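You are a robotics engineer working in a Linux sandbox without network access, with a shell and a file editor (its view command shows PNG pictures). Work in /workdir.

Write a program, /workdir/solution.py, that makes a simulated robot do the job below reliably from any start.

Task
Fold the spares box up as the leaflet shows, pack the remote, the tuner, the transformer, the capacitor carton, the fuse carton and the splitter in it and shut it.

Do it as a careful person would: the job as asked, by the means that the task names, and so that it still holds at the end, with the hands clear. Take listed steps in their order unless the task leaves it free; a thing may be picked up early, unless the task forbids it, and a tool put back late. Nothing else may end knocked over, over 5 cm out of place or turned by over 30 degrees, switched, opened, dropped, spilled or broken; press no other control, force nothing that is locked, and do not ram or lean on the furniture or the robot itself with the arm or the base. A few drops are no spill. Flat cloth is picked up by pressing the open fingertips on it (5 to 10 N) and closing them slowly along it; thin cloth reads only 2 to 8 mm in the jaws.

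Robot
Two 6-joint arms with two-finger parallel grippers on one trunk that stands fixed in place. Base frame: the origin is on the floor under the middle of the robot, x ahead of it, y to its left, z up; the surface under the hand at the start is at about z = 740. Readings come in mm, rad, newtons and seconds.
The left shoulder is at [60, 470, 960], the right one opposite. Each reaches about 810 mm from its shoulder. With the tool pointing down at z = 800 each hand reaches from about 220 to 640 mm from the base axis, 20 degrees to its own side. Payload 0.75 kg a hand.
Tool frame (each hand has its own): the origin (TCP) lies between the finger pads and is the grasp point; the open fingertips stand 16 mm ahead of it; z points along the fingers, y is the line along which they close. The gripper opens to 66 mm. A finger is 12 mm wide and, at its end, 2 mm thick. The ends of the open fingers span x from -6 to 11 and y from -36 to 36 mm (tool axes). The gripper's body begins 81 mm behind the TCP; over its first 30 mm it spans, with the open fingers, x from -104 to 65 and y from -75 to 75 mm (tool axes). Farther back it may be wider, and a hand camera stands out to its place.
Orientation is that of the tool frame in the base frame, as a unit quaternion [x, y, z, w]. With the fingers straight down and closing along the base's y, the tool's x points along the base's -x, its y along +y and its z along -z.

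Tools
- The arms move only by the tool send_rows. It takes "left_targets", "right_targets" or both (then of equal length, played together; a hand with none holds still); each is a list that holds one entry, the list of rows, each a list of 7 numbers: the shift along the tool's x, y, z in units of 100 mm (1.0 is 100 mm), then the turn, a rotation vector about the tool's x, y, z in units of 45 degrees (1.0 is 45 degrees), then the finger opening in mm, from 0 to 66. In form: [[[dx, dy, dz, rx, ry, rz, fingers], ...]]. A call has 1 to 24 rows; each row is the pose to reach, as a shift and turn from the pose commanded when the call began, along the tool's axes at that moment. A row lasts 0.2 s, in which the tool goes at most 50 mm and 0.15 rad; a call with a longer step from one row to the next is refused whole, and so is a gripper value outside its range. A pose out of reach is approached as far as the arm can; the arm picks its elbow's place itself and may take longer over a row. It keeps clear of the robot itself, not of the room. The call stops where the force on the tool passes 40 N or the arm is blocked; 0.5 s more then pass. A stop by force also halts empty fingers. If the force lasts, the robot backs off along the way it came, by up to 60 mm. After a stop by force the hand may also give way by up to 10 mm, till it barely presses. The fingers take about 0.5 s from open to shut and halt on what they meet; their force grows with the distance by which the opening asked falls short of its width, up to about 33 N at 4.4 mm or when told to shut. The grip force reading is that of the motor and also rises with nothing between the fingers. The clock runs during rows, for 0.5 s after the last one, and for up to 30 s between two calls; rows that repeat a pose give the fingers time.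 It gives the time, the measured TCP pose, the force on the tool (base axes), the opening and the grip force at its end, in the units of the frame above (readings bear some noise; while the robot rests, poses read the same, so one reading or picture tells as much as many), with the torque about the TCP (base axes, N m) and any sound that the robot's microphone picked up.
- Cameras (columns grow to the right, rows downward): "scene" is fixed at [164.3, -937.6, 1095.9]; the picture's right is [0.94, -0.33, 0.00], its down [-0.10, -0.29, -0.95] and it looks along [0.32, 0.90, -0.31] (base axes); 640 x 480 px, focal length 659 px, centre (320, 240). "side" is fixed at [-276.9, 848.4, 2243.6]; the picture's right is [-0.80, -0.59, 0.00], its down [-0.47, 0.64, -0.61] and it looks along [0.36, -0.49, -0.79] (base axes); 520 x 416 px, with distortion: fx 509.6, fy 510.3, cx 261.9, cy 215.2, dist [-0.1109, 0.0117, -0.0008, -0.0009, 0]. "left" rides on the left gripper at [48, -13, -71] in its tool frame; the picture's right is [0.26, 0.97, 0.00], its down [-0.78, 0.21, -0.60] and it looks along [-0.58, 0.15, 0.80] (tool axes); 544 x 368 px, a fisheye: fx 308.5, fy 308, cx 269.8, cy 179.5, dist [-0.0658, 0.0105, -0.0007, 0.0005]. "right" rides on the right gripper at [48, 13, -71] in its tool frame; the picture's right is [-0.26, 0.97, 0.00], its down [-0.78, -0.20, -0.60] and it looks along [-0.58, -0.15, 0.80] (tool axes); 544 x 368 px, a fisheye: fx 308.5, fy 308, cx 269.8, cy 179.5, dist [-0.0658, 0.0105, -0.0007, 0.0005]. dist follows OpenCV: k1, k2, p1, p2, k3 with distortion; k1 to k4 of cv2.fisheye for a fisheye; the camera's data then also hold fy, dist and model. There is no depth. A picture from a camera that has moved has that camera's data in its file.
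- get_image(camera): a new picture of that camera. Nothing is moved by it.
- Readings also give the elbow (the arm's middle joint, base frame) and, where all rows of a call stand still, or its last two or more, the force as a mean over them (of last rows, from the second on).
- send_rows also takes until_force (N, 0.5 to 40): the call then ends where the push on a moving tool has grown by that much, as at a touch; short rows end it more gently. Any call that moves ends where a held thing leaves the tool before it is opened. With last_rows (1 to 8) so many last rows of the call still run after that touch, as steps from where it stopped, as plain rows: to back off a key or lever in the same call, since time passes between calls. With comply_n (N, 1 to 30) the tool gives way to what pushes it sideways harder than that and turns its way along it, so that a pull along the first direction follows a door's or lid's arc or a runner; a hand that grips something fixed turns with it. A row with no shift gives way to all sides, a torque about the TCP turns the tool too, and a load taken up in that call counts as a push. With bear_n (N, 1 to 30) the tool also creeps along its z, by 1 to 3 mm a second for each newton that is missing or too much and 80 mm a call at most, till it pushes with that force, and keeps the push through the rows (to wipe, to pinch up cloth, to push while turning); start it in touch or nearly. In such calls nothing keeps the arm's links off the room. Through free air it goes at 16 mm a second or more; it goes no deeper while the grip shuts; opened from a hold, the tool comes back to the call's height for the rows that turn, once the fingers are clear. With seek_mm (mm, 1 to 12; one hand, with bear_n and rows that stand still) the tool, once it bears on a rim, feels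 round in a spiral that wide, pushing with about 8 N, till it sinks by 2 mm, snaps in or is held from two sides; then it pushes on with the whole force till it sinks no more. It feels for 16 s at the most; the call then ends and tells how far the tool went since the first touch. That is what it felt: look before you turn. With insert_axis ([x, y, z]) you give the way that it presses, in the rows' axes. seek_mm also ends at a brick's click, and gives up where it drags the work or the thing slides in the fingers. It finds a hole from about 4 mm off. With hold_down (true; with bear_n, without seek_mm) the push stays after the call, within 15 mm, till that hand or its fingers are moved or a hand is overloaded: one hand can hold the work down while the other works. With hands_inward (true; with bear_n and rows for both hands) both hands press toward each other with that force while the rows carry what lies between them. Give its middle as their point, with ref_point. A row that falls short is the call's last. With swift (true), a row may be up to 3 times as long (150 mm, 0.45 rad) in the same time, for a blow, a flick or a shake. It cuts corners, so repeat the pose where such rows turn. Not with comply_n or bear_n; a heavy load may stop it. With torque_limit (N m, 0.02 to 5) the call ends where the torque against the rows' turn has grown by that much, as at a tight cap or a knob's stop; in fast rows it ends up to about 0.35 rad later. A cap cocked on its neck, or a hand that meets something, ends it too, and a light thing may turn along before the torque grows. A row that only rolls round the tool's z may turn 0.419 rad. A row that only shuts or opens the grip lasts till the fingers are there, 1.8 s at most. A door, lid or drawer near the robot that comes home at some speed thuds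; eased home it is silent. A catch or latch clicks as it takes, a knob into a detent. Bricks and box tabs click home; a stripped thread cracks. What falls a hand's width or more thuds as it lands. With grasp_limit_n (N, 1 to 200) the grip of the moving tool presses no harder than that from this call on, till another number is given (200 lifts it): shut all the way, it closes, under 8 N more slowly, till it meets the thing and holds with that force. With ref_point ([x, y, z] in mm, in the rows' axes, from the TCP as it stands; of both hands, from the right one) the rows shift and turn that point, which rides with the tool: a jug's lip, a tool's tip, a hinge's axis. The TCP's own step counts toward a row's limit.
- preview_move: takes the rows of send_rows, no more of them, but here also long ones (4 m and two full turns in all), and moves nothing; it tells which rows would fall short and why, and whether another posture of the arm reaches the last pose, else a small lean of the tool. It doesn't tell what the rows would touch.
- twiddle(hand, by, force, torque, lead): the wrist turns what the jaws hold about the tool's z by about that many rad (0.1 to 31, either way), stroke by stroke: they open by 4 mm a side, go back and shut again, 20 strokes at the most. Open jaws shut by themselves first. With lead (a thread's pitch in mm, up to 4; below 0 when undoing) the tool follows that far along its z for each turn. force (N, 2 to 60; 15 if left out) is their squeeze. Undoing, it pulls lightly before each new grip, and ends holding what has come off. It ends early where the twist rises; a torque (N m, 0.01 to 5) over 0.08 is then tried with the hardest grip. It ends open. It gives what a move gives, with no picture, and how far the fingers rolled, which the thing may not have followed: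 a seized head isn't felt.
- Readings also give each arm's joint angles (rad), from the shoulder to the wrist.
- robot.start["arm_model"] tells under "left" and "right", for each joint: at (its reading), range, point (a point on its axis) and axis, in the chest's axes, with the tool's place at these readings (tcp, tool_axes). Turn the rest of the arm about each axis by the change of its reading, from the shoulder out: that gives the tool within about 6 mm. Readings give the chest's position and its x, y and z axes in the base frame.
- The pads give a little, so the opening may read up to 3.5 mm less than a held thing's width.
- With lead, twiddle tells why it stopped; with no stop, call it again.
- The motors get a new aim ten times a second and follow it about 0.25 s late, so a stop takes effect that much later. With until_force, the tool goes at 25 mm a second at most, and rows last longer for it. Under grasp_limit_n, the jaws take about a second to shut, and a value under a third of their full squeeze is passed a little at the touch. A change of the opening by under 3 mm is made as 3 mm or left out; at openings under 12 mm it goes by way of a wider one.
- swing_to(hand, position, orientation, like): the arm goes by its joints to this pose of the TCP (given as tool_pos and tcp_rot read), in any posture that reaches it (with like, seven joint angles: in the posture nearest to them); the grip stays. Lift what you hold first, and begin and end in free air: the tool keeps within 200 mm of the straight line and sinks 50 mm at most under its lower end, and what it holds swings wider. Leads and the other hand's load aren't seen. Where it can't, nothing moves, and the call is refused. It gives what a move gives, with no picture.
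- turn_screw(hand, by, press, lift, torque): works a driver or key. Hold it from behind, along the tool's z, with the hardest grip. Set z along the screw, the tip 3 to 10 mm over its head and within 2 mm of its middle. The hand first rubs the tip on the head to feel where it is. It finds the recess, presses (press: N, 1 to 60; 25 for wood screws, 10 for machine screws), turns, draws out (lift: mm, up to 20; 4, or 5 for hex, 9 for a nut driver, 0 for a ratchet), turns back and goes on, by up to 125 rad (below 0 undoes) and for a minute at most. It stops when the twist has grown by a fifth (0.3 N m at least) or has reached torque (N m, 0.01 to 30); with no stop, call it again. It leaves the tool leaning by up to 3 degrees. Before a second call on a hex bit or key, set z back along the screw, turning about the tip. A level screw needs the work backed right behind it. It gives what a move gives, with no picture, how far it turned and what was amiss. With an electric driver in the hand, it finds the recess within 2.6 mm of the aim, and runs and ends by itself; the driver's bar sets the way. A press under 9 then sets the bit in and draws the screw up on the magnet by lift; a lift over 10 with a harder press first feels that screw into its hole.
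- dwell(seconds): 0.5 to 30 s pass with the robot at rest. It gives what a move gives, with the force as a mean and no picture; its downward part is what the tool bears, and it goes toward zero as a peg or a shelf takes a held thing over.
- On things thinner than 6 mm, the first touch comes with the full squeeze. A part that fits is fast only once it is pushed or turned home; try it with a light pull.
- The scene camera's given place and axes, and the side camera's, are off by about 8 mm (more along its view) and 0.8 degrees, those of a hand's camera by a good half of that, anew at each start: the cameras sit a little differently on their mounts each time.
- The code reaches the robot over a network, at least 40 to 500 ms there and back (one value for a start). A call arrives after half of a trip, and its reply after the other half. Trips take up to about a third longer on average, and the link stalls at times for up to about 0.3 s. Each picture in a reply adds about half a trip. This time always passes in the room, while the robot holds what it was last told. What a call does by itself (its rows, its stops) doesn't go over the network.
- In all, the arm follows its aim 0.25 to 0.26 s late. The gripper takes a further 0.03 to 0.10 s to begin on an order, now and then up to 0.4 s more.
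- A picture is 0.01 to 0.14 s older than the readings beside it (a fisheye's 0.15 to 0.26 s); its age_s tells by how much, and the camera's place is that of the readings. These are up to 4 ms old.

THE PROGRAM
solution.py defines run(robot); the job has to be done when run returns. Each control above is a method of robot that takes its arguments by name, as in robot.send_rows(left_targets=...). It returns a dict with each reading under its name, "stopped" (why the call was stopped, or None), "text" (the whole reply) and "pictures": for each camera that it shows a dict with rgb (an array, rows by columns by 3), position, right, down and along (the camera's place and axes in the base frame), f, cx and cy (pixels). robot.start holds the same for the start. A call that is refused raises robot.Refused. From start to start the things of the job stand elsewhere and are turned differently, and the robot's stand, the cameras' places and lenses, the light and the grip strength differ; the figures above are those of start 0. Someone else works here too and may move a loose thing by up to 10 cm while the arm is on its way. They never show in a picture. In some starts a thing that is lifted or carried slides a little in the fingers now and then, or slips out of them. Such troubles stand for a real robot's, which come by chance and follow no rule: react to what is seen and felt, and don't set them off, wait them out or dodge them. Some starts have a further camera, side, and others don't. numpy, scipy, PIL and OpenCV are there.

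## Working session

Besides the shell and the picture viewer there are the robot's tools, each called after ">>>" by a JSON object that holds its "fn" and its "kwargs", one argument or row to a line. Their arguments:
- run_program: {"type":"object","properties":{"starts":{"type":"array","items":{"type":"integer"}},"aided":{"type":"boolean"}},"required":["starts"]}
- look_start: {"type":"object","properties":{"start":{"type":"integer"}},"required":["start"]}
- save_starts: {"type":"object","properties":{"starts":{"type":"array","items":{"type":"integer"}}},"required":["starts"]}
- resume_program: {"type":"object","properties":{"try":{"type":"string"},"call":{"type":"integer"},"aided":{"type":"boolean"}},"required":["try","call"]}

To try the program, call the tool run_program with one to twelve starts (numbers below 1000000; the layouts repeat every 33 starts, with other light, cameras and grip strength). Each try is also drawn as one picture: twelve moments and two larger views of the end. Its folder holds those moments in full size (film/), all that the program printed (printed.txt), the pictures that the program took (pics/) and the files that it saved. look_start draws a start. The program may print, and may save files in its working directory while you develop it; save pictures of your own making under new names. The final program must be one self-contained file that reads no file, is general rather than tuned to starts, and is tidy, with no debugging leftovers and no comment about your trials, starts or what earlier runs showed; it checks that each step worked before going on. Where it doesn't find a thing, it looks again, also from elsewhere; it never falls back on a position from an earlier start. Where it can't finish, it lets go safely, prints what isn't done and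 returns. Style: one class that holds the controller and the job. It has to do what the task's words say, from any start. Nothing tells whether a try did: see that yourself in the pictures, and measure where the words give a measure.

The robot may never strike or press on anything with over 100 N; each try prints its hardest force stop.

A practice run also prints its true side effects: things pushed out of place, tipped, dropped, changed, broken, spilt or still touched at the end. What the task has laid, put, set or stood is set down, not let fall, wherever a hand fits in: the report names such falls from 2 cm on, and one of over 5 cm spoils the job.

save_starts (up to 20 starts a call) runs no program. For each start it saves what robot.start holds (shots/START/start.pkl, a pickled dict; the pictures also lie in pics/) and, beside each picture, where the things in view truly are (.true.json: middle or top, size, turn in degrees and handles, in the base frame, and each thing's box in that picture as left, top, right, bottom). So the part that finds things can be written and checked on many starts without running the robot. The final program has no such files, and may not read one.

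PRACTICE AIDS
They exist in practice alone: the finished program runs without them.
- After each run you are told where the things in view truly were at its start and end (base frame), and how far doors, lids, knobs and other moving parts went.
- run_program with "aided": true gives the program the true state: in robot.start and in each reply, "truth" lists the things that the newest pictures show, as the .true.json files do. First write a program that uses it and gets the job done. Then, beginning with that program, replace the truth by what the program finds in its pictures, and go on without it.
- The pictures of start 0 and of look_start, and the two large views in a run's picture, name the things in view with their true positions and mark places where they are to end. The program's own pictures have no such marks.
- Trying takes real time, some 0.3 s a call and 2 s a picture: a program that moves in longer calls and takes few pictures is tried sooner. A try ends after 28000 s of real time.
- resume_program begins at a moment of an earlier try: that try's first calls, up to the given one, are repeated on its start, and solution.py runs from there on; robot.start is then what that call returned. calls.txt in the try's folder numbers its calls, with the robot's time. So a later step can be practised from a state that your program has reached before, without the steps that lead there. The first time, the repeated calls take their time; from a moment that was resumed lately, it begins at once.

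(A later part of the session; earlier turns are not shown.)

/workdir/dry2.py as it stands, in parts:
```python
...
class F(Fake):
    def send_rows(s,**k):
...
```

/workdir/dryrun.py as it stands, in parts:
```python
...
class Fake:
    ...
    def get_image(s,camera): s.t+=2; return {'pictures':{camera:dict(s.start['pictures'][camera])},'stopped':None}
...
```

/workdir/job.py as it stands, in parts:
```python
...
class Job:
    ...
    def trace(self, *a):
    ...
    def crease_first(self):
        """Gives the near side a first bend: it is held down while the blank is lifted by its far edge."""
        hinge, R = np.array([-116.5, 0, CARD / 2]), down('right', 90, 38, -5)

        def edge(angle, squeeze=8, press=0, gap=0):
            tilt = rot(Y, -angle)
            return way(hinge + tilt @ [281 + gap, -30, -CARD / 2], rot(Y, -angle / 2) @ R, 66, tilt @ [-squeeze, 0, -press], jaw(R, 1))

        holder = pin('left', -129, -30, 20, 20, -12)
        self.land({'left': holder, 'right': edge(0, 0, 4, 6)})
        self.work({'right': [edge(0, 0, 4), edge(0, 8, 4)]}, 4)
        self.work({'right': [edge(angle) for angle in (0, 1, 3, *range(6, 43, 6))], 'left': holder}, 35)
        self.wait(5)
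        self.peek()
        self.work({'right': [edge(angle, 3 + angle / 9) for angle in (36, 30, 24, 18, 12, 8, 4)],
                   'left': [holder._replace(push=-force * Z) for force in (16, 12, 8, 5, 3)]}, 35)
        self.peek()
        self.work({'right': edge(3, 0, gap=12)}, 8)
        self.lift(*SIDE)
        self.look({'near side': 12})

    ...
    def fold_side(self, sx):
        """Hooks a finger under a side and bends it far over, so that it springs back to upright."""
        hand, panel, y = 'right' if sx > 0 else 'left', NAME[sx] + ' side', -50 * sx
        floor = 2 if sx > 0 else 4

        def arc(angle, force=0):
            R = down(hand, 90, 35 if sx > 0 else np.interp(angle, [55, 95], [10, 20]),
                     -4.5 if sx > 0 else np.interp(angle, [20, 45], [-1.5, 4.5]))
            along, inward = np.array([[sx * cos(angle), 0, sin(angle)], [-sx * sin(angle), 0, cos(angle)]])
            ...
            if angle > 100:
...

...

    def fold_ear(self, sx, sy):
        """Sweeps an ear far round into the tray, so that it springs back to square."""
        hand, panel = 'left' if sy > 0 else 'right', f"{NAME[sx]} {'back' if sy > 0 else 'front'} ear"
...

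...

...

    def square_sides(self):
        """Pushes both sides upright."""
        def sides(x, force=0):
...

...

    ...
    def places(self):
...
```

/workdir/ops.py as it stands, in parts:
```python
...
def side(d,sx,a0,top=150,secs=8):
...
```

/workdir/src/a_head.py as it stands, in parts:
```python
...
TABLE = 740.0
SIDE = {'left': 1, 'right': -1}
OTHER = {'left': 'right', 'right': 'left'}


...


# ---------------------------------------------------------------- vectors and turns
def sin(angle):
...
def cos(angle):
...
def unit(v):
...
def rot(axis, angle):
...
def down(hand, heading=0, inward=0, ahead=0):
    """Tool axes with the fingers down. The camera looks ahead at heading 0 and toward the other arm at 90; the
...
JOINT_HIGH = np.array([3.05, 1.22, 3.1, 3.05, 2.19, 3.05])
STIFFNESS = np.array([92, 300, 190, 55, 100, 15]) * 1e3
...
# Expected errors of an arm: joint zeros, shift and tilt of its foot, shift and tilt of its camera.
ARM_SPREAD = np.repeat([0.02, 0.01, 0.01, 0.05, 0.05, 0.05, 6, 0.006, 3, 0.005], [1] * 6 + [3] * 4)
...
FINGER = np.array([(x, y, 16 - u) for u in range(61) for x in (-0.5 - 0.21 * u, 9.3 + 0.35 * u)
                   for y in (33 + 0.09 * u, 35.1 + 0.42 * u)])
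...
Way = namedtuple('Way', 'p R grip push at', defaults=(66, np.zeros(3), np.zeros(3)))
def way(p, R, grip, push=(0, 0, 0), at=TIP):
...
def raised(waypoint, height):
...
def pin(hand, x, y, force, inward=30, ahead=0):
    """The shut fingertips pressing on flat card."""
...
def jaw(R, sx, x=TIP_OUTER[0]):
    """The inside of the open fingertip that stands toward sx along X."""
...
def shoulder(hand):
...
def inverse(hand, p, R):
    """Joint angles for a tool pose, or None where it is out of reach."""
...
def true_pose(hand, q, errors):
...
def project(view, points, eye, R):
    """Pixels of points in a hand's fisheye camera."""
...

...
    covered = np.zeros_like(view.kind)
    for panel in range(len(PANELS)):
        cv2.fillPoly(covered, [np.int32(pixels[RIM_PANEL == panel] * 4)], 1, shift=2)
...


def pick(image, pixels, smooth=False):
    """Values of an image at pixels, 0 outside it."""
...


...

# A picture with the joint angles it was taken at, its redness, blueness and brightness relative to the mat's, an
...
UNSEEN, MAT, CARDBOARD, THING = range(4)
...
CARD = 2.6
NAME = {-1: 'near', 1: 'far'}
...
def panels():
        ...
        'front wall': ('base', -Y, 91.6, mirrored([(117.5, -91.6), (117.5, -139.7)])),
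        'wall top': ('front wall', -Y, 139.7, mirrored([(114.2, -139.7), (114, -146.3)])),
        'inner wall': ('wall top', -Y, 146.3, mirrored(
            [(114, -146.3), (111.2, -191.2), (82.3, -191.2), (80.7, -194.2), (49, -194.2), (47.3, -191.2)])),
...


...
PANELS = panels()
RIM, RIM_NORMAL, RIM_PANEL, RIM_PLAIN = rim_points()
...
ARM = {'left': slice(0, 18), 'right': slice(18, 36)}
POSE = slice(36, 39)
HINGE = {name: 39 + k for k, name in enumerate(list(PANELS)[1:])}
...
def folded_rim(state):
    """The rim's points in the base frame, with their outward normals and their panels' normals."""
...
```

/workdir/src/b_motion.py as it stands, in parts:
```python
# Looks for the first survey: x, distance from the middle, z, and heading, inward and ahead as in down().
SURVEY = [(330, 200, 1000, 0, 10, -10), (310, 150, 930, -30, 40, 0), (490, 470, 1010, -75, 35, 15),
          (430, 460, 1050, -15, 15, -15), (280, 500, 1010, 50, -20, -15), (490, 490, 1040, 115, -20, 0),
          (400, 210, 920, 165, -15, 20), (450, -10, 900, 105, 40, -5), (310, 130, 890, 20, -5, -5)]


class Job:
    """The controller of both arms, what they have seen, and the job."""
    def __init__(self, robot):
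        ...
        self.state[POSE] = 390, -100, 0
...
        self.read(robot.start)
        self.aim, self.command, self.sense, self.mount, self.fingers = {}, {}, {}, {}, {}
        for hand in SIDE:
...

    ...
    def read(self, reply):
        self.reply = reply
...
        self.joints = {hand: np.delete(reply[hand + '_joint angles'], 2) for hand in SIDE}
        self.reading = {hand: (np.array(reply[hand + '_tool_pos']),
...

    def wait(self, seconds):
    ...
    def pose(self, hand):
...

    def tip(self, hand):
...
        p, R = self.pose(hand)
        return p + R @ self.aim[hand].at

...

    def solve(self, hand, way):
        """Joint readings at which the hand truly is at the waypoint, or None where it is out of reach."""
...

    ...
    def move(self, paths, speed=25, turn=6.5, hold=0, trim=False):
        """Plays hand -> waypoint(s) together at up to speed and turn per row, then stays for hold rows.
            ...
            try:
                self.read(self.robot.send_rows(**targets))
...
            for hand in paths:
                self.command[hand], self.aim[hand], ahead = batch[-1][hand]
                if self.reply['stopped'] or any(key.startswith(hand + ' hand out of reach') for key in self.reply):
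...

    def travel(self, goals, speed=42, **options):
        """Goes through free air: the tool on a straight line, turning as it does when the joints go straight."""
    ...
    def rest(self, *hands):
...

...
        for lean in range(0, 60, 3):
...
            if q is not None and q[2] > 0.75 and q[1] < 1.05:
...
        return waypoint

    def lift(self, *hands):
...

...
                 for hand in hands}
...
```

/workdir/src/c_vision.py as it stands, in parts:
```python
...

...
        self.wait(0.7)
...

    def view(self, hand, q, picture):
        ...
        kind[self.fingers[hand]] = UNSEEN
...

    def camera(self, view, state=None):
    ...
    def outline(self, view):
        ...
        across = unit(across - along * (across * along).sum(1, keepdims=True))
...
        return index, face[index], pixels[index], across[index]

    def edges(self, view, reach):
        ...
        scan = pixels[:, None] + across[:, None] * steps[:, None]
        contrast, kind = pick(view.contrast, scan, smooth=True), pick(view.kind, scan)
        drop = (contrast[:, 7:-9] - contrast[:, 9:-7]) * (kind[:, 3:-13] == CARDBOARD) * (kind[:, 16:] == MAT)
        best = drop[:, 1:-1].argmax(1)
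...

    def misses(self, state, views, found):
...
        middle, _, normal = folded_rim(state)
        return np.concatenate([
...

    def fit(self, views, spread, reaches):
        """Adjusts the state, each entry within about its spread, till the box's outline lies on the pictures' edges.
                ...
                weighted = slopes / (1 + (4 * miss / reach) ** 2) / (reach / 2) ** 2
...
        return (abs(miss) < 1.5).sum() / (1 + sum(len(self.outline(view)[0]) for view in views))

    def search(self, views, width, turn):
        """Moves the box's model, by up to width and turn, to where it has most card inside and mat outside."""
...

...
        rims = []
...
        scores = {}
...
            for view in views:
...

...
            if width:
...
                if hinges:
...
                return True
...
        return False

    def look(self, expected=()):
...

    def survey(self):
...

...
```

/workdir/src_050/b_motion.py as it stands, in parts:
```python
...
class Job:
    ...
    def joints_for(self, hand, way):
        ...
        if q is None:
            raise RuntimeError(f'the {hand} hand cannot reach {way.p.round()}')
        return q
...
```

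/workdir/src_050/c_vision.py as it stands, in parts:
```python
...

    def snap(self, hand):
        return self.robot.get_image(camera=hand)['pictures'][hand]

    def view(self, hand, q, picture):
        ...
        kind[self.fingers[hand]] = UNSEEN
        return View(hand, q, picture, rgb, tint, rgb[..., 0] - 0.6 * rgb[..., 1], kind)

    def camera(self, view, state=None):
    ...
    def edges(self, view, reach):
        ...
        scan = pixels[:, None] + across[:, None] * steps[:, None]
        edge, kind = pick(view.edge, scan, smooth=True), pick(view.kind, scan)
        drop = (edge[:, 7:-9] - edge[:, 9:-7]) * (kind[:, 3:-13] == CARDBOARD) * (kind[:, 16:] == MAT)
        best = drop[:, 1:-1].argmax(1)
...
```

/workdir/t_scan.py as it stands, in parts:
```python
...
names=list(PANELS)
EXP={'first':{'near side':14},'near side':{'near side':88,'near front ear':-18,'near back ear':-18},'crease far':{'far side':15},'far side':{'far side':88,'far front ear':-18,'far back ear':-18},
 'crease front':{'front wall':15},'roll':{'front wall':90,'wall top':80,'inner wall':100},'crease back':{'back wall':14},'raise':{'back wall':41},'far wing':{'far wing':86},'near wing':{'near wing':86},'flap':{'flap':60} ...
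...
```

```bash
cd /workdir
python - <<'EOF'
s=open('src/a_head.py').read()
s=s.replace('''OTHER = {'left': 'right', 'right': 'left'}

''','''OTHER = {'left': 'right', 'right': 'left'}


class Trouble(Exception):
    """A move was stopped or cannot be made, or a step did not work."""

''')
s=s.replace('''def pick(image''','''def silhouette(view, pixels):
    """The part of a picture that the box covers, given the pixels of its rim's points."""
    covered = np.zeros_like(view.kind)
    for panel in range(len(PANELS)):
        cv2.fillPoly(covered, [np.int32(pixels[RIM_PANEL == panel] * 4)], 1, shift=2)
    return covered


def pick(image''')
s=s.replace('''# A picture with the joint angles it was taken at, its redness, blueness and brightness relative to the mat's, an
# image in which card stands out against mat, and what each pixel shows.
View = namedtuple('View', 'hand q lens rgb tint edge kind')''','''# A picture with the joint angles it was taken at, its redness, blueness and brightness relative to the mat's, an
# image in which card stands out against mat, how near each pixel is to a sharp edge, and what it shows.
View = namedtuple('View', 'hand q lens tint contrast sharp kind')''')
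s=s.replace('''# Looks for the first survey: x, distance from the middle, z, and heading, inward and ahead as in down().''','''# Looks for the first survey and for a lost spare: x, distance from the middle, z, and the angles of down().''')
s=s.replace('''(310, 130, 890, 20, -5, -5)]
''','''(310, 130, 890, 20, -5, -5)]
OVERVIEW = [(400, 230, 1030, 20, 10, 10), (480, 330, 1020, -20, 0, 20), (420, 470, 1020, 20, -10, 10),
            (320, 330, 1030, 0, 0, -15)]
''')
open('src/a_head.py','w').write(s)

s=open('src/b_motion.py').read()
s=s.replace('RuntimeError','Trouble')
s=s.replace('''        self.read(robot.start)
''','''        self.clicks = 0
        self.read(robot.start)
''')
s=s.replace('''        self.reply = reply
''','''        self.reply = reply
        self.clicks += str(reply.get('heard')).count('click')
''')
s=s.replace('''            self.read(self.robot.send_rows(**targets))
''','''            try:
                self.read(self.robot.send_rows(**targets))
            except self.robot.Refused as refusal:
                raise Trouble(refusal) from refusal
''')
s=s.replace('''    def solve(self''','''    def tip(self, hand):
        """Where the point of the tool that was last aimed has got to."""
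        p, R = self.pose(hand)
        return p + R @ self.aim[hand].at

    def opening(self, hand):
        return self.reply[hand + '_opening']

    def solve(self''')
s=s.rstrip('\n')+'''

    def airborne(self, hand, waypoint):
        """A waypoint in free air, leaning away from the shoulder as far as the reach needs."""
        axis = unit(np.cross(waypoint.p - shoulder(hand), Z))
        for lean in range(0, 60, 3):
            leaning = waypoint._replace(R=rot(axis, lean) @ waypoint.R, push=np.zeros(3))
            q = self.solve(hand, leaning)
            if q is not None and q[2] > 0.75 and q[1] < 1.05:
                return leaning
        return waypoint

    def lift(self, *hands):
        """Stops pushing sideways and goes straight up till the fingers are clear of the tray."""
        aims = {hand: self.aim[hand] for hand in hands}
        self.move({hand: [aim._replace(push=aim.push * Z), raised(aim, max(TABLE + 90 - aim.p[2], 10))]
                   for hand, aim in aims.items()})

    def let_go(self, *hands):
        """Opens the fingers a little where they are and takes the hands up."""
        loose = {hand: way(self.tip(hand), self.aim[hand].R, min(self.opening(hand) + 12, 66), at=self.aim[hand].at)
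                 for hand in hands}
        self.move(loose, hold=2)
        self.move({hand: self.airborne(hand, raised(w, max(TABLE + 90 - w.p[2], 40))) for hand, w in loose.items()}, 12)

'''
open('src/b_motion.py','w').write(s)

s=open('src/c_vision.py').read()
s=s.replace('''    def snap(self, hand):
        return self.robot.get_image(camera=hand)['pictures'][hand]
''','''    def snap(self, *hands):
        """Once the arms are still, each hand's joint angles and picture."""
        self.wait(0.7)
        return [(hand, self.joints[hand], self.robot.get_image(camera=hand)['pictures'][hand]) for hand in hands]
''')
s=s.replace('''        return View(hand, q, picture, rgb, tint, rgb[..., 0] - 0.6 * rgb[..., 1], kind)
''','''        slope = np.minimum(np.hypot(*np.gradient(red)) / 0.06, 1) * (kind != UNSEEN)
        sharp = cv2.GaussianBlur(cv2.dilate(np.float32(slope), np.ones((3, 3))), (0, 0), 1) - 0.45
        return View(hand, q, picture, tint, rgb[..., 0] - 0.6 * rgb[..., 1], sharp * (kind != UNSEEN), kind)
''')
s=s.replace('''        covered = np.zeros_like(view.kind)
        for panel in range(len(PANELS)):
            cv2.fillPoly(covered, [np.int32(pixels[RIM_PANEL == panel] * 4)], 1, shift=2)
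        index = np.flatnonzero(RIM_PLAIN & (pick(view.kind, pixels) != UNSEEN) & (pick(covered, pixels - 3 * across) > 0)
                               & (pick(covered, pixels + 2 * across) + pick(covered, pixels + 4 * across) == 0))
''','''        covered = silhouette(view, pixels)
        inside, close, beyond = (pick(covered, pixels + step * across) > 0 for step in (-3, 2, 4))
        index = np.flatnonzero(RIM_PLAIN & (pick(view.kind, pixels) != UNSEEN) & inside & ~close & ~beyond)
''')
s=s.replace("edge, kind = pick(view.edge, scan, smooth=True)","contrast, kind = pick(view.contrast, scan, smooth=True)")
s=s.replace("(edge[:, 7:-9] - edge[:, 9:-7])","(contrast[:, 7:-9] - contrast[:, 9:-7])")
s=s.replace('''    def misses(self, state, views, found):
''','''    def misses(self, state, views, found):
        """How many pixels the rim at this state lies outside the edges found."""
''')
s=s.replace('''                self.state[free] -= spread[free] * np.linalg.solve(
                    weighted @ slopes.T + np.eye(len(free)), weighted @ miss + (self.state - prior)[free] / spread[free])
''','''                drift = (self.state - prior)[free] / spread[free]
                self.state[free] -= spread[free] * np.linalg.solve(weighted @ slopes.T + np.eye(len(free)),
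                                                                   weighted @ miss + drift)
''')
i=s.index('    def survey(self)')
s=s[:i]+'''    def scan(self, views, hinges, before, meant):
        """Sets hinges to the angles that a step was meant to leave, unless the pictures show it got less far."""
        rims = []
        for self.state[hinges] in (before, meant):
            rims.append(folded_rim(self.state)[0])
        moved, span = np.linalg.norm(rims[1] - rims[0], axis=1) > 8, abs(meant - before).max()
        scores = {}
        for short in np.arange(-9, span + 3, 3):
            self.state[hinges] = meant + (before - meant) * short / max(span, 1)
            rim, scores[short] = folded_rim(self.state)[0], -0.7 * abs(short)
            for view in views:
                pixels = project(view, rim, *self.camera(view))
                wrong = view.kind == np.where(silhouette(view, pixels), MAT, CARDBOARD)
                scores[short] += 40 * pick(view.sharp, pixels, smooth=True) @ moved - wrong.sum()
        short = max(scores, key=scores.get)
        self.state[hinges] = meant + (before - meant) * (short / span if short > 15 else 0)

    def measure(self, views, expected):
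        """Measures the box's place and hinges; expected gives the angles that the last step was meant to leave.
        Tells whether the box was found; if not, the state stays as it was."""
        hinges, before = [HINGE[panel] for panel in expected], self.state.copy()
        spread = np.r_[np.zeros(POSE.start), 10, 10, 4, np.full(len(HINGE), 1.5)]
        spread[hinges] = 8
        for width in (0, 130):
            if width:
                self.state[hinges] = list(expected.values())
                self.search(views, width, 28)
            for reaches in ((25, 15, 8), (15, 8, 5, 3)):
                if hinges:
                    self.scan(views, hinges, before[hinges], np.array(list(expected.values())))
                self.share = self.fit(views, spread, reaches)
            if self.share > 0.42:
                return True
            self.state[:] = before
        return False

    def look(self, expected=()):
        """As measure(), with both hands above the box; where it is not found, from farther off and from aside."""
        for x, y, z, lean in ((-25, 205, 275, 5), (-25, 280, 320, 0), (30, 150, 320, -10)):
            self.travel({hand: self.airborne(hand, self.based(way((x, y * s, z), down(hand, 90, lean), 66)))
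                         for hand, s in SIDE.items()})
            views = [self.view(*shot) for shot in self.snap(*SIDE)]
            if self.measure(views, dict(expected)):
                return views
        raise Trouble('the box is lost from sight')

    def tour(self, hand, looks):
        """Takes pictures with one hand from several places."""
        shots = []
        self.rest(hand)
        for x, y, z, *lean in looks:
            self.travel({hand: Way(np.array([x, y * SIDE[hand], z], float), down(hand, *lean))})
            shots += self.snap(hand)
        self.rest(hand)
        return shots

    def survey(self):
        """Looks at the mat from all round with each hand; what is dark in most of its pictures are its fingers."""
        views = []
        self.rest(*SIDE)
        for hand in SIDE:
            shots = self.tour(hand, SURVEY)
            dark = np.percentile([picture['rgb'].max(2) for *_, picture in shots], 70, axis=0) < 75
            self.fingers[hand] = cv2.dilate(np.uint8(dark), np.ones((9, 9))) > 0
            views += [self.view(*shot) for shot in shots]
        return views

    def calibrate(self, views):
        """Finds the flat blank and, from its outline, the errors of both arms and their cameras.
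        Tells whether it was found; if not, the state stays as it was."""
        before = self.state.copy()
        self.search(views[::len(SURVEY)], 200, 48)
        spread = np.r_[ARM_SPREAD, ARM_SPREAD, 50, 50, 15, np.zeros(len(HINGE))]
        self.share = self.fit(views, spread, (60, 40, 25, 15, 8, 5, 3, 3))
        if self.share < 0.55:
            self.state[:] = before
            return False
        for hand in SIDE:
            self.aim[hand] = Way(*true_pose(hand, inverse(hand, *self.aim[hand][:2]), self.state[ARM[hand]]))
        return True

'''
open('src/c_vision.py','w').write(s)
EOF
cat > src/e_work.py <<'EOF'

    # ------------------------------------------------------------ working on the box

    def angle(self, panel):
        return self.state[HINGE[panel]]

    def based(self, waypoint):
        """A waypoint of the box frame in the base frame."""
        x, y, turn = self.state[POSE]
        R = rot(Z, turn)
        return waypoint._replace(p=R @ waypoint.p + [x, y, TABLE], R=R @ waypoint.R, push=R @ waypoint.push)

    def boxed(self, point):
        """A point of the base frame in the box frame."""
        x, y, turn = self.state[POSE]
        return (point - [x, y, TABLE]) @ rot(Z, turn)

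    def work(self, paths, speed=25, **options):
        """As move(), in the box frame."""
        self.move({hand: list(map(self.based, path if isinstance(path, list) else [path]))
                   for hand, path in paths.items()}, speed, **options)

    def land(self, ways):
        """Comes down on waypoints from above."""
        self.travel({hand: self.based(raised(w, max(90 - w.p[2], 50))) for hand, w in ways.items()})
        self.work({hand: raised(w, 13) for hand, w in ways.items()}, trim=True)
        self.work(ways, 5)

    def pull(self, ways, goal):
        """Takes the box along to goal with the fingers that are on it; they pull the harder the more they lag."""
        ways = {hand: w._replace(p=np.r_[self.boxed(self.tip(hand))[:2], w.p[2]]) for hand, w in ways.items()}
        paths = {hand: [] for hand in ways}
        for self.state[POSE] in np.linspace(self.state[POSE], goal, 5)[1:]:
            for hand in ways:
                paths[hand].append(self.based(ways[hand]))
        self.move(paths, 10, 2.5)
        for _ in range(4):
            lags = {hand: (self.aim[hand].p - self.tip(hand)) * [1, 1, 0] for hand in ways}
            if max(map(np.linalg.norm, lags.values())) < 4:
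                break
            self.move({hand: self.aim[hand]._replace(push=self.aim[hand].push + 0.3 * lags[hand]) for hand in ways})

    def drag(self, goal):
        """Drags the box with a fingertip on each of its flat ends."""
        x, _, turn = self.state[POSE]
        tips = {}
        for hand, y in (('left', 298), ('right', -175)):
            tip = pin(hand, np.clip((400 - x + y * sin(turn)) / cos(turn), -80, 80), y, 7, 15, -6)
            tips[hand] = tip._replace(R=rot(Z, -turn) @ tip.R)
        self.land(tips)
        self.pull(tips, goal)
        self.lift(*SIDE)

    def carry(self, goal):
        """Slides the tray by its front wall."""
        grasp = way((0, -88.3, 24), down('right'), 40)
        self.land({'right': grasp})
        self.work({'right': grasp._replace(grip=0)}, hold=3)
        self.pull({'right': grasp._replace(grip=0)}, goal)
        self.work({'right': grasp}, hold=3)
        self.lift('right')

    def settle(self, goal):
        """Brings the box to x, y and turn unless it lies there."""
        for _ in range(4):
            if (abs(self.state[POSE] - goal) < (8, 15, 5)).all():
                break
            (self.carry if self.angle('front wall') > 80 else self.drag)(goal)
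            self.look()

    def bend(self, hand, holder, path, groups, force, limit, slack=2.5):
        """Follows path(angle, force) through groups of angles, with a force that grows to limit while the finger
        lags. The other hand pushes back on the box, and its drift tells how far the box has slid. Gives the force."""
        other = OTHER[hand]
        holder = self.aim[other]._replace(push=self.based(holder).push)
        offset = self.state[POSE][:2] - self.tip(other)[:2]
        for angles in groups:
            for attempt in range(4):
                ways = [self.based(path(angle, force)) for angle in angles[-1 if attempt else 0:]]
                holds = [holder._replace(push=holder.push - w.push * [1, 1, 0]) for w in ways]
                self.move({hand: ways, other: holds}, 10)
                self.state[POSE][:2] = self.tip(other)[:2] + offset
                goal = self.based(path(angles[-1], 1))
                lag, spent = goal.push @ (goal.p - self.tip(hand)), force >= limit
                force = np.clip(force + 0.8 * lag / (goal.push ** 2 @ GIVE), 0, limit)
                self.trace(angles[-1], lag, force)  # DEV
                if lag < slack or spent:
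                    break
        return force
EOF
python - <<'EOF'
s=open('/workdir/src/a_head.py').read()
s=s.replace('''STIFFNESS = np.array([92, 300, 190, 55, 100, 15]) * 1e3
''','''STIFFNESS = np.array([92, 300, 190, 55, 100, 15]) * 1e3
GIVE = np.array([2.2, 2.2, 0.67])  # of a hand over the bench, in mm for each newton
''')
open('/workdir/src/a_head.py','w').write(s)
EOF
cat > src/f_tray.py <<'EOF'

    # ------------------------------------------------------------ folding the tray

    def crease_first(self):
        """Gives the near side a first bend: it is held down while the blank is lifted by its far edge."""
        hinge, R = np.array([-116.5, 0, CARD / 2]), down('right', 90, 36, -5)

        def edge(angle, squeeze=8, press=0, gap=0):
            tilt = rot(Y, -angle)
            return way(hinge + tilt @ [281 + gap, -20, -CARD / 2], rot(Y, -angle / 2) @ R, 66,
                       tilt @ [-squeeze, 0, -press], jaw(R, 1))

        holder = pin('left', -129, -20, 20, 20, -12)
        self.land({'left': holder, 'right': edge(0, 0, 4, 6)})
        self.work({'right': [edge(0, 0, 4), edge(0, 8, 4)]}, 4)
        self.work({'right': [edge(angle) for angle in (0, 1, 3, *range(6, 43, 6))], 'left': holder}, 35)
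        self.wait(5)
        self.work({'right': [edge(angle, 3 + angle / 9) for angle in (36, 30, 24, 18, 12, 8, 4)],
                   'left': [holder._replace(push=-force * Z) for force in (16, 12, 8, 5, 3)]}, 35)
        self.work({'right': edge(3, 0, gap=12)}, 8)
        self.lift(*SIDE)

    def crease(self, panel, top):
        """Gives a flat panel a first bend: it is held down while the box is tilted to top by its near side."""
        _, away, distance, _ = PANELS[panel]
        hand = 'right' if away[1] > 0 else 'left'
        hinge, R = away * distance + Z * CARD / 2, down(hand, 90, 45 if away[1] else 38)
        grasp = np.array([-116.5 - 24 * cos(self.angle('near side')), 25 * SIDE[hand], 24])

        def wall(angle, grip=0):
            tilt = rot(np.cross(away, Z), -angle)
            return way(hinge + tilt @ (grasp - hinge), tilt @ R, grip)

        x, y, _ = away * (distance + 20.5) + (20 * X if away[1] else -30 * Y)
        self.land({hand: wall(0, 40), OTHER[hand]: pin(OTHER[hand], x, y, 18, 35)})
        self.work({hand: wall(0)}, hold=3)
        path = [wall(angle) for angle in np.linspace(0, top, 5)]
        self.work({hand: path}, 15)
        self.wait(4)
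        self.lift(OTHER[hand])
        self.work({hand: path[::-1]}, 15)
        self.work({hand: wall(0, 30)}, hold=2)
        self.lift(hand)

    def fold_side(self, sx):
        """Hooks a finger under a side and bends it far over, so that it springs back to upright."""
        hand, floor, y = ('right', 2, -50) if sx > 0 else ('left', 4, 50)

        def arc(angle, force=0):
            R = down(hand, 90, 35, -4.5) if sx > 0 else down(
                hand, 90, np.interp(angle, [55, 95], [10, 20]), np.interp(angle, [20, 45], [-1.5, 4.5]))
            along, inward = np.array([[sx * cos(angle), 0, sin(angle)], [-sx * sin(angle), 0, cos(angle)]])
            p = np.array([sx * 116.5, y, CARD / 2]) - inward * CARD / 2
            if angle > 100:
                push = force * unit(inward - Z * np.interp(angle, [125, 145], [0, 1]))
                return way(p + 37 * along, R, 66, push, jaw(R, sx))
            p += 48 * along
            depth = min(np.interp(angle, [60, 100], [16, 11]), p[2] - floor)
            return way(p - depth * np.array([0.17 * sx, 0, 1]), R, 66, -force * sx * X, jaw(R, sx))

        holder, first = pin(OTHER[hand], 0, -1.3 * y, 24), self.angle(NAME[sx] + ' side')
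        self.land({hand: arc(0)._replace(p=np.array([sx * (123 + 48 * cos(first)), y, floor])), OTHER[hand]: holder})
        rise = [(first, first, first + 10, first + 20, first + 28), *after(first + 30, (55, 70), (85, 95), (108, 120))]
        force = self.bend(hand, holder, arc, [*rise, (135,)], 6, 12)
        self.bend(hand, holder, arc, [(150,)] * 9, force + 3, 22, 1)
        self.work({hand: [arc(130), arc(110), arc(95), arc(95)._replace(p=np.array([sx * 135, y, 45]))],
                   OTHER[hand]: holder._replace(push=-15 * Z)}, 12)
        self.lift(*SIDE)

    def fold_ear(self, sx, sy):
        """Sweeps an ear far round into the tray, so that it springs back to square."""
        hand, top = ('left', 155) if sy > 0 else ('right', 150)
        hinge = np.array([sx * 116.5, sy * 88.3, 0])

        def arc(angle, force=0, gap=0):
            lean = np.interp(angle, [-45, 0, 90], [40, 35, 20]) if sx > 0 else 15
            R = (rot(Y, sx * np.interp(angle, [-30, 30, 130], [2 - 2 * sx, 4, -4]))
                 @ down(hand, 90 - sx * max(angle, 0) / 4) @ rot(Y, -lean))
            at = jaw(R, sx, 0)
            along, outward = np.array([[-sx * sin(angle), sy * cos(angle), 0], [sx * cos(angle), sy * sin(angle), 0]])
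            p = hinge + (44.5 - 1.5 * sy) * along + (14 + 9 * abs(sin(angle))) * Z
            finger = (FINGER * [1, np.sign(at[1]), 1] - at) @ R.T + p
            p += outward * (CARD / 2 + gap - ((finger - hinge) @ outward)[finger[:, 2] <= 40].min())
            return way(p, R, 66, -force * outward, at)

        holder, first = pin(OTHER[hand], -25 * sx, -70 * sy, 18), min(self.angle(ear(sx, sy)) - 7, 50)
        self.land({hand: arc(first, gap=8), OTHER[hand]: holder})
        sweep = [(*np.arange(first, 45, 15), max(first, 45)), (60, 75, 90, 105), (120, 135), (top,)]
        self.bend(hand, holder, arc, sweep, 1.5, 4)
        self.wait(3)
        self.work({hand: [arc(top - 20), arc(top - 45), arc(top - 70), raised(arc(top - 70, gap=4), 60)]}, 12)
        self.lift(OTHER[hand])

    def square_sides(self):
        """Pushes both sides upright."""
        def sides(x, force=0):
            R = {hand: down(hand, 90, 15, -5 * (hand == 'left')) for hand in SIDE}
            return {hand: way((-s * x, 30 * s, 30), R[hand], 66, (s * force, 0, 0), jaw(R[hand], -s))
                    for hand, s in SIDE.items()}

        self.land(sides(138))
        self.work(sides(116, 3), 6, hold=3)
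        self.work(sides(135))
        self.lift(*SIDE)

    def roll_front(self):
        """Raises the front wall, rolls its inner wall over the ears and locks that."""
        def arc(wall, roll, grip, lean, radius, force, gap=0):
            top, along, outward = (rot(X, -angle) @ -Y
                                   for angle in (wall + min(0.8 * roll, 90), wall + roll, wall + roll - 90))
            p = [0, -91.6, CARD / 2] + rot(X, -wall) @ Y * -48.1 + 6.6 * top + radius * along
            return way(p + (CARD / 2 + gap) * outward, down('right', 0, lean), grip, -force * outward,
                       (4.4, grip / 2 + 2.1 * (wall + roll < 180), 16))

        def over(roll, force):
            grip, lean = np.interp(roll, [90, 120, 135, 150], [54, 46, 38, 29]), np.interp(roll, [90, 150], [25, 2])
            return arc(90, roll, grip, lean, np.interp(roll, [40, 150], [35, 30]), force)

        def finger(y, z, lean, grip):
            return way((0, y, z), down('right', 0, lean), grip, at=(4.4, -grip / 2, 16))

        holder, rolled = pin('left', 0, 50, 24, 35), self.angle('wall top') + self.angle('inner wall')
        if rolled < 40:
            start, rise = finger(-208, 8, 35, 0), [
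                finger(-181, 6, 35, 0), *(arc(wall, 5, 0, 35, 33, 1, 4) for wall in (25, 40, 55, 70)),
                *(arc(70 + 4 * i, 5 + i, 11 * i, 35 - 2 * i, 34, 1 + 0.6 * i, 2) for i in range(1, 6))]
        else:
            start, rise = finger(-140, 28, 45, 66), [finger(-97, 33, 40, 66)]
        self.land({'left': holder, 'right': start})
        self.work({'right': rise}, 12)
        self.bend('right', holder, over, after(min(rolled, 130), (15, 30), (45, 60), (75, 90), (105, 120), (135, 150)),
                  5, 14)
        self.work({'left': holder, 'right': [finger(-96, 20, 0, 22), finger(-98, 8, 0, 24)]}, 4, hold=2)
        self.lock_front()
        self.lift(*SIDE)

    def lock_front(self):
        """Pinches the rolled front wall and rocks it, which lifts the tabs over the base and drops them into their
        slots. If they have not both clicked then, it presses on the wall's top."""
        def pinch(lean, grip=0):
            return way((0, -88.3, 11), down('right', 0, lean), grip, -3 * Z)

        self.clicks = 0
        self.work({'right': pinch(0)}, hold=3)
        for lean in (8, 11, 14, 17, 20):
            self.work({'right': pinch(lean)}, turn=2.3, hold=3)
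            self.work({'right': pinch(-8)}, turn=2.3, hold=3)
            if self.clicks >= 2 or self.opening('right') < 11:
                break
        self.work({'right': pinch(0, 40)}, hold=3)
        if self.clicks < 2 and self.shut_wall:
            pass
EOF
```

```text
(no output)
```

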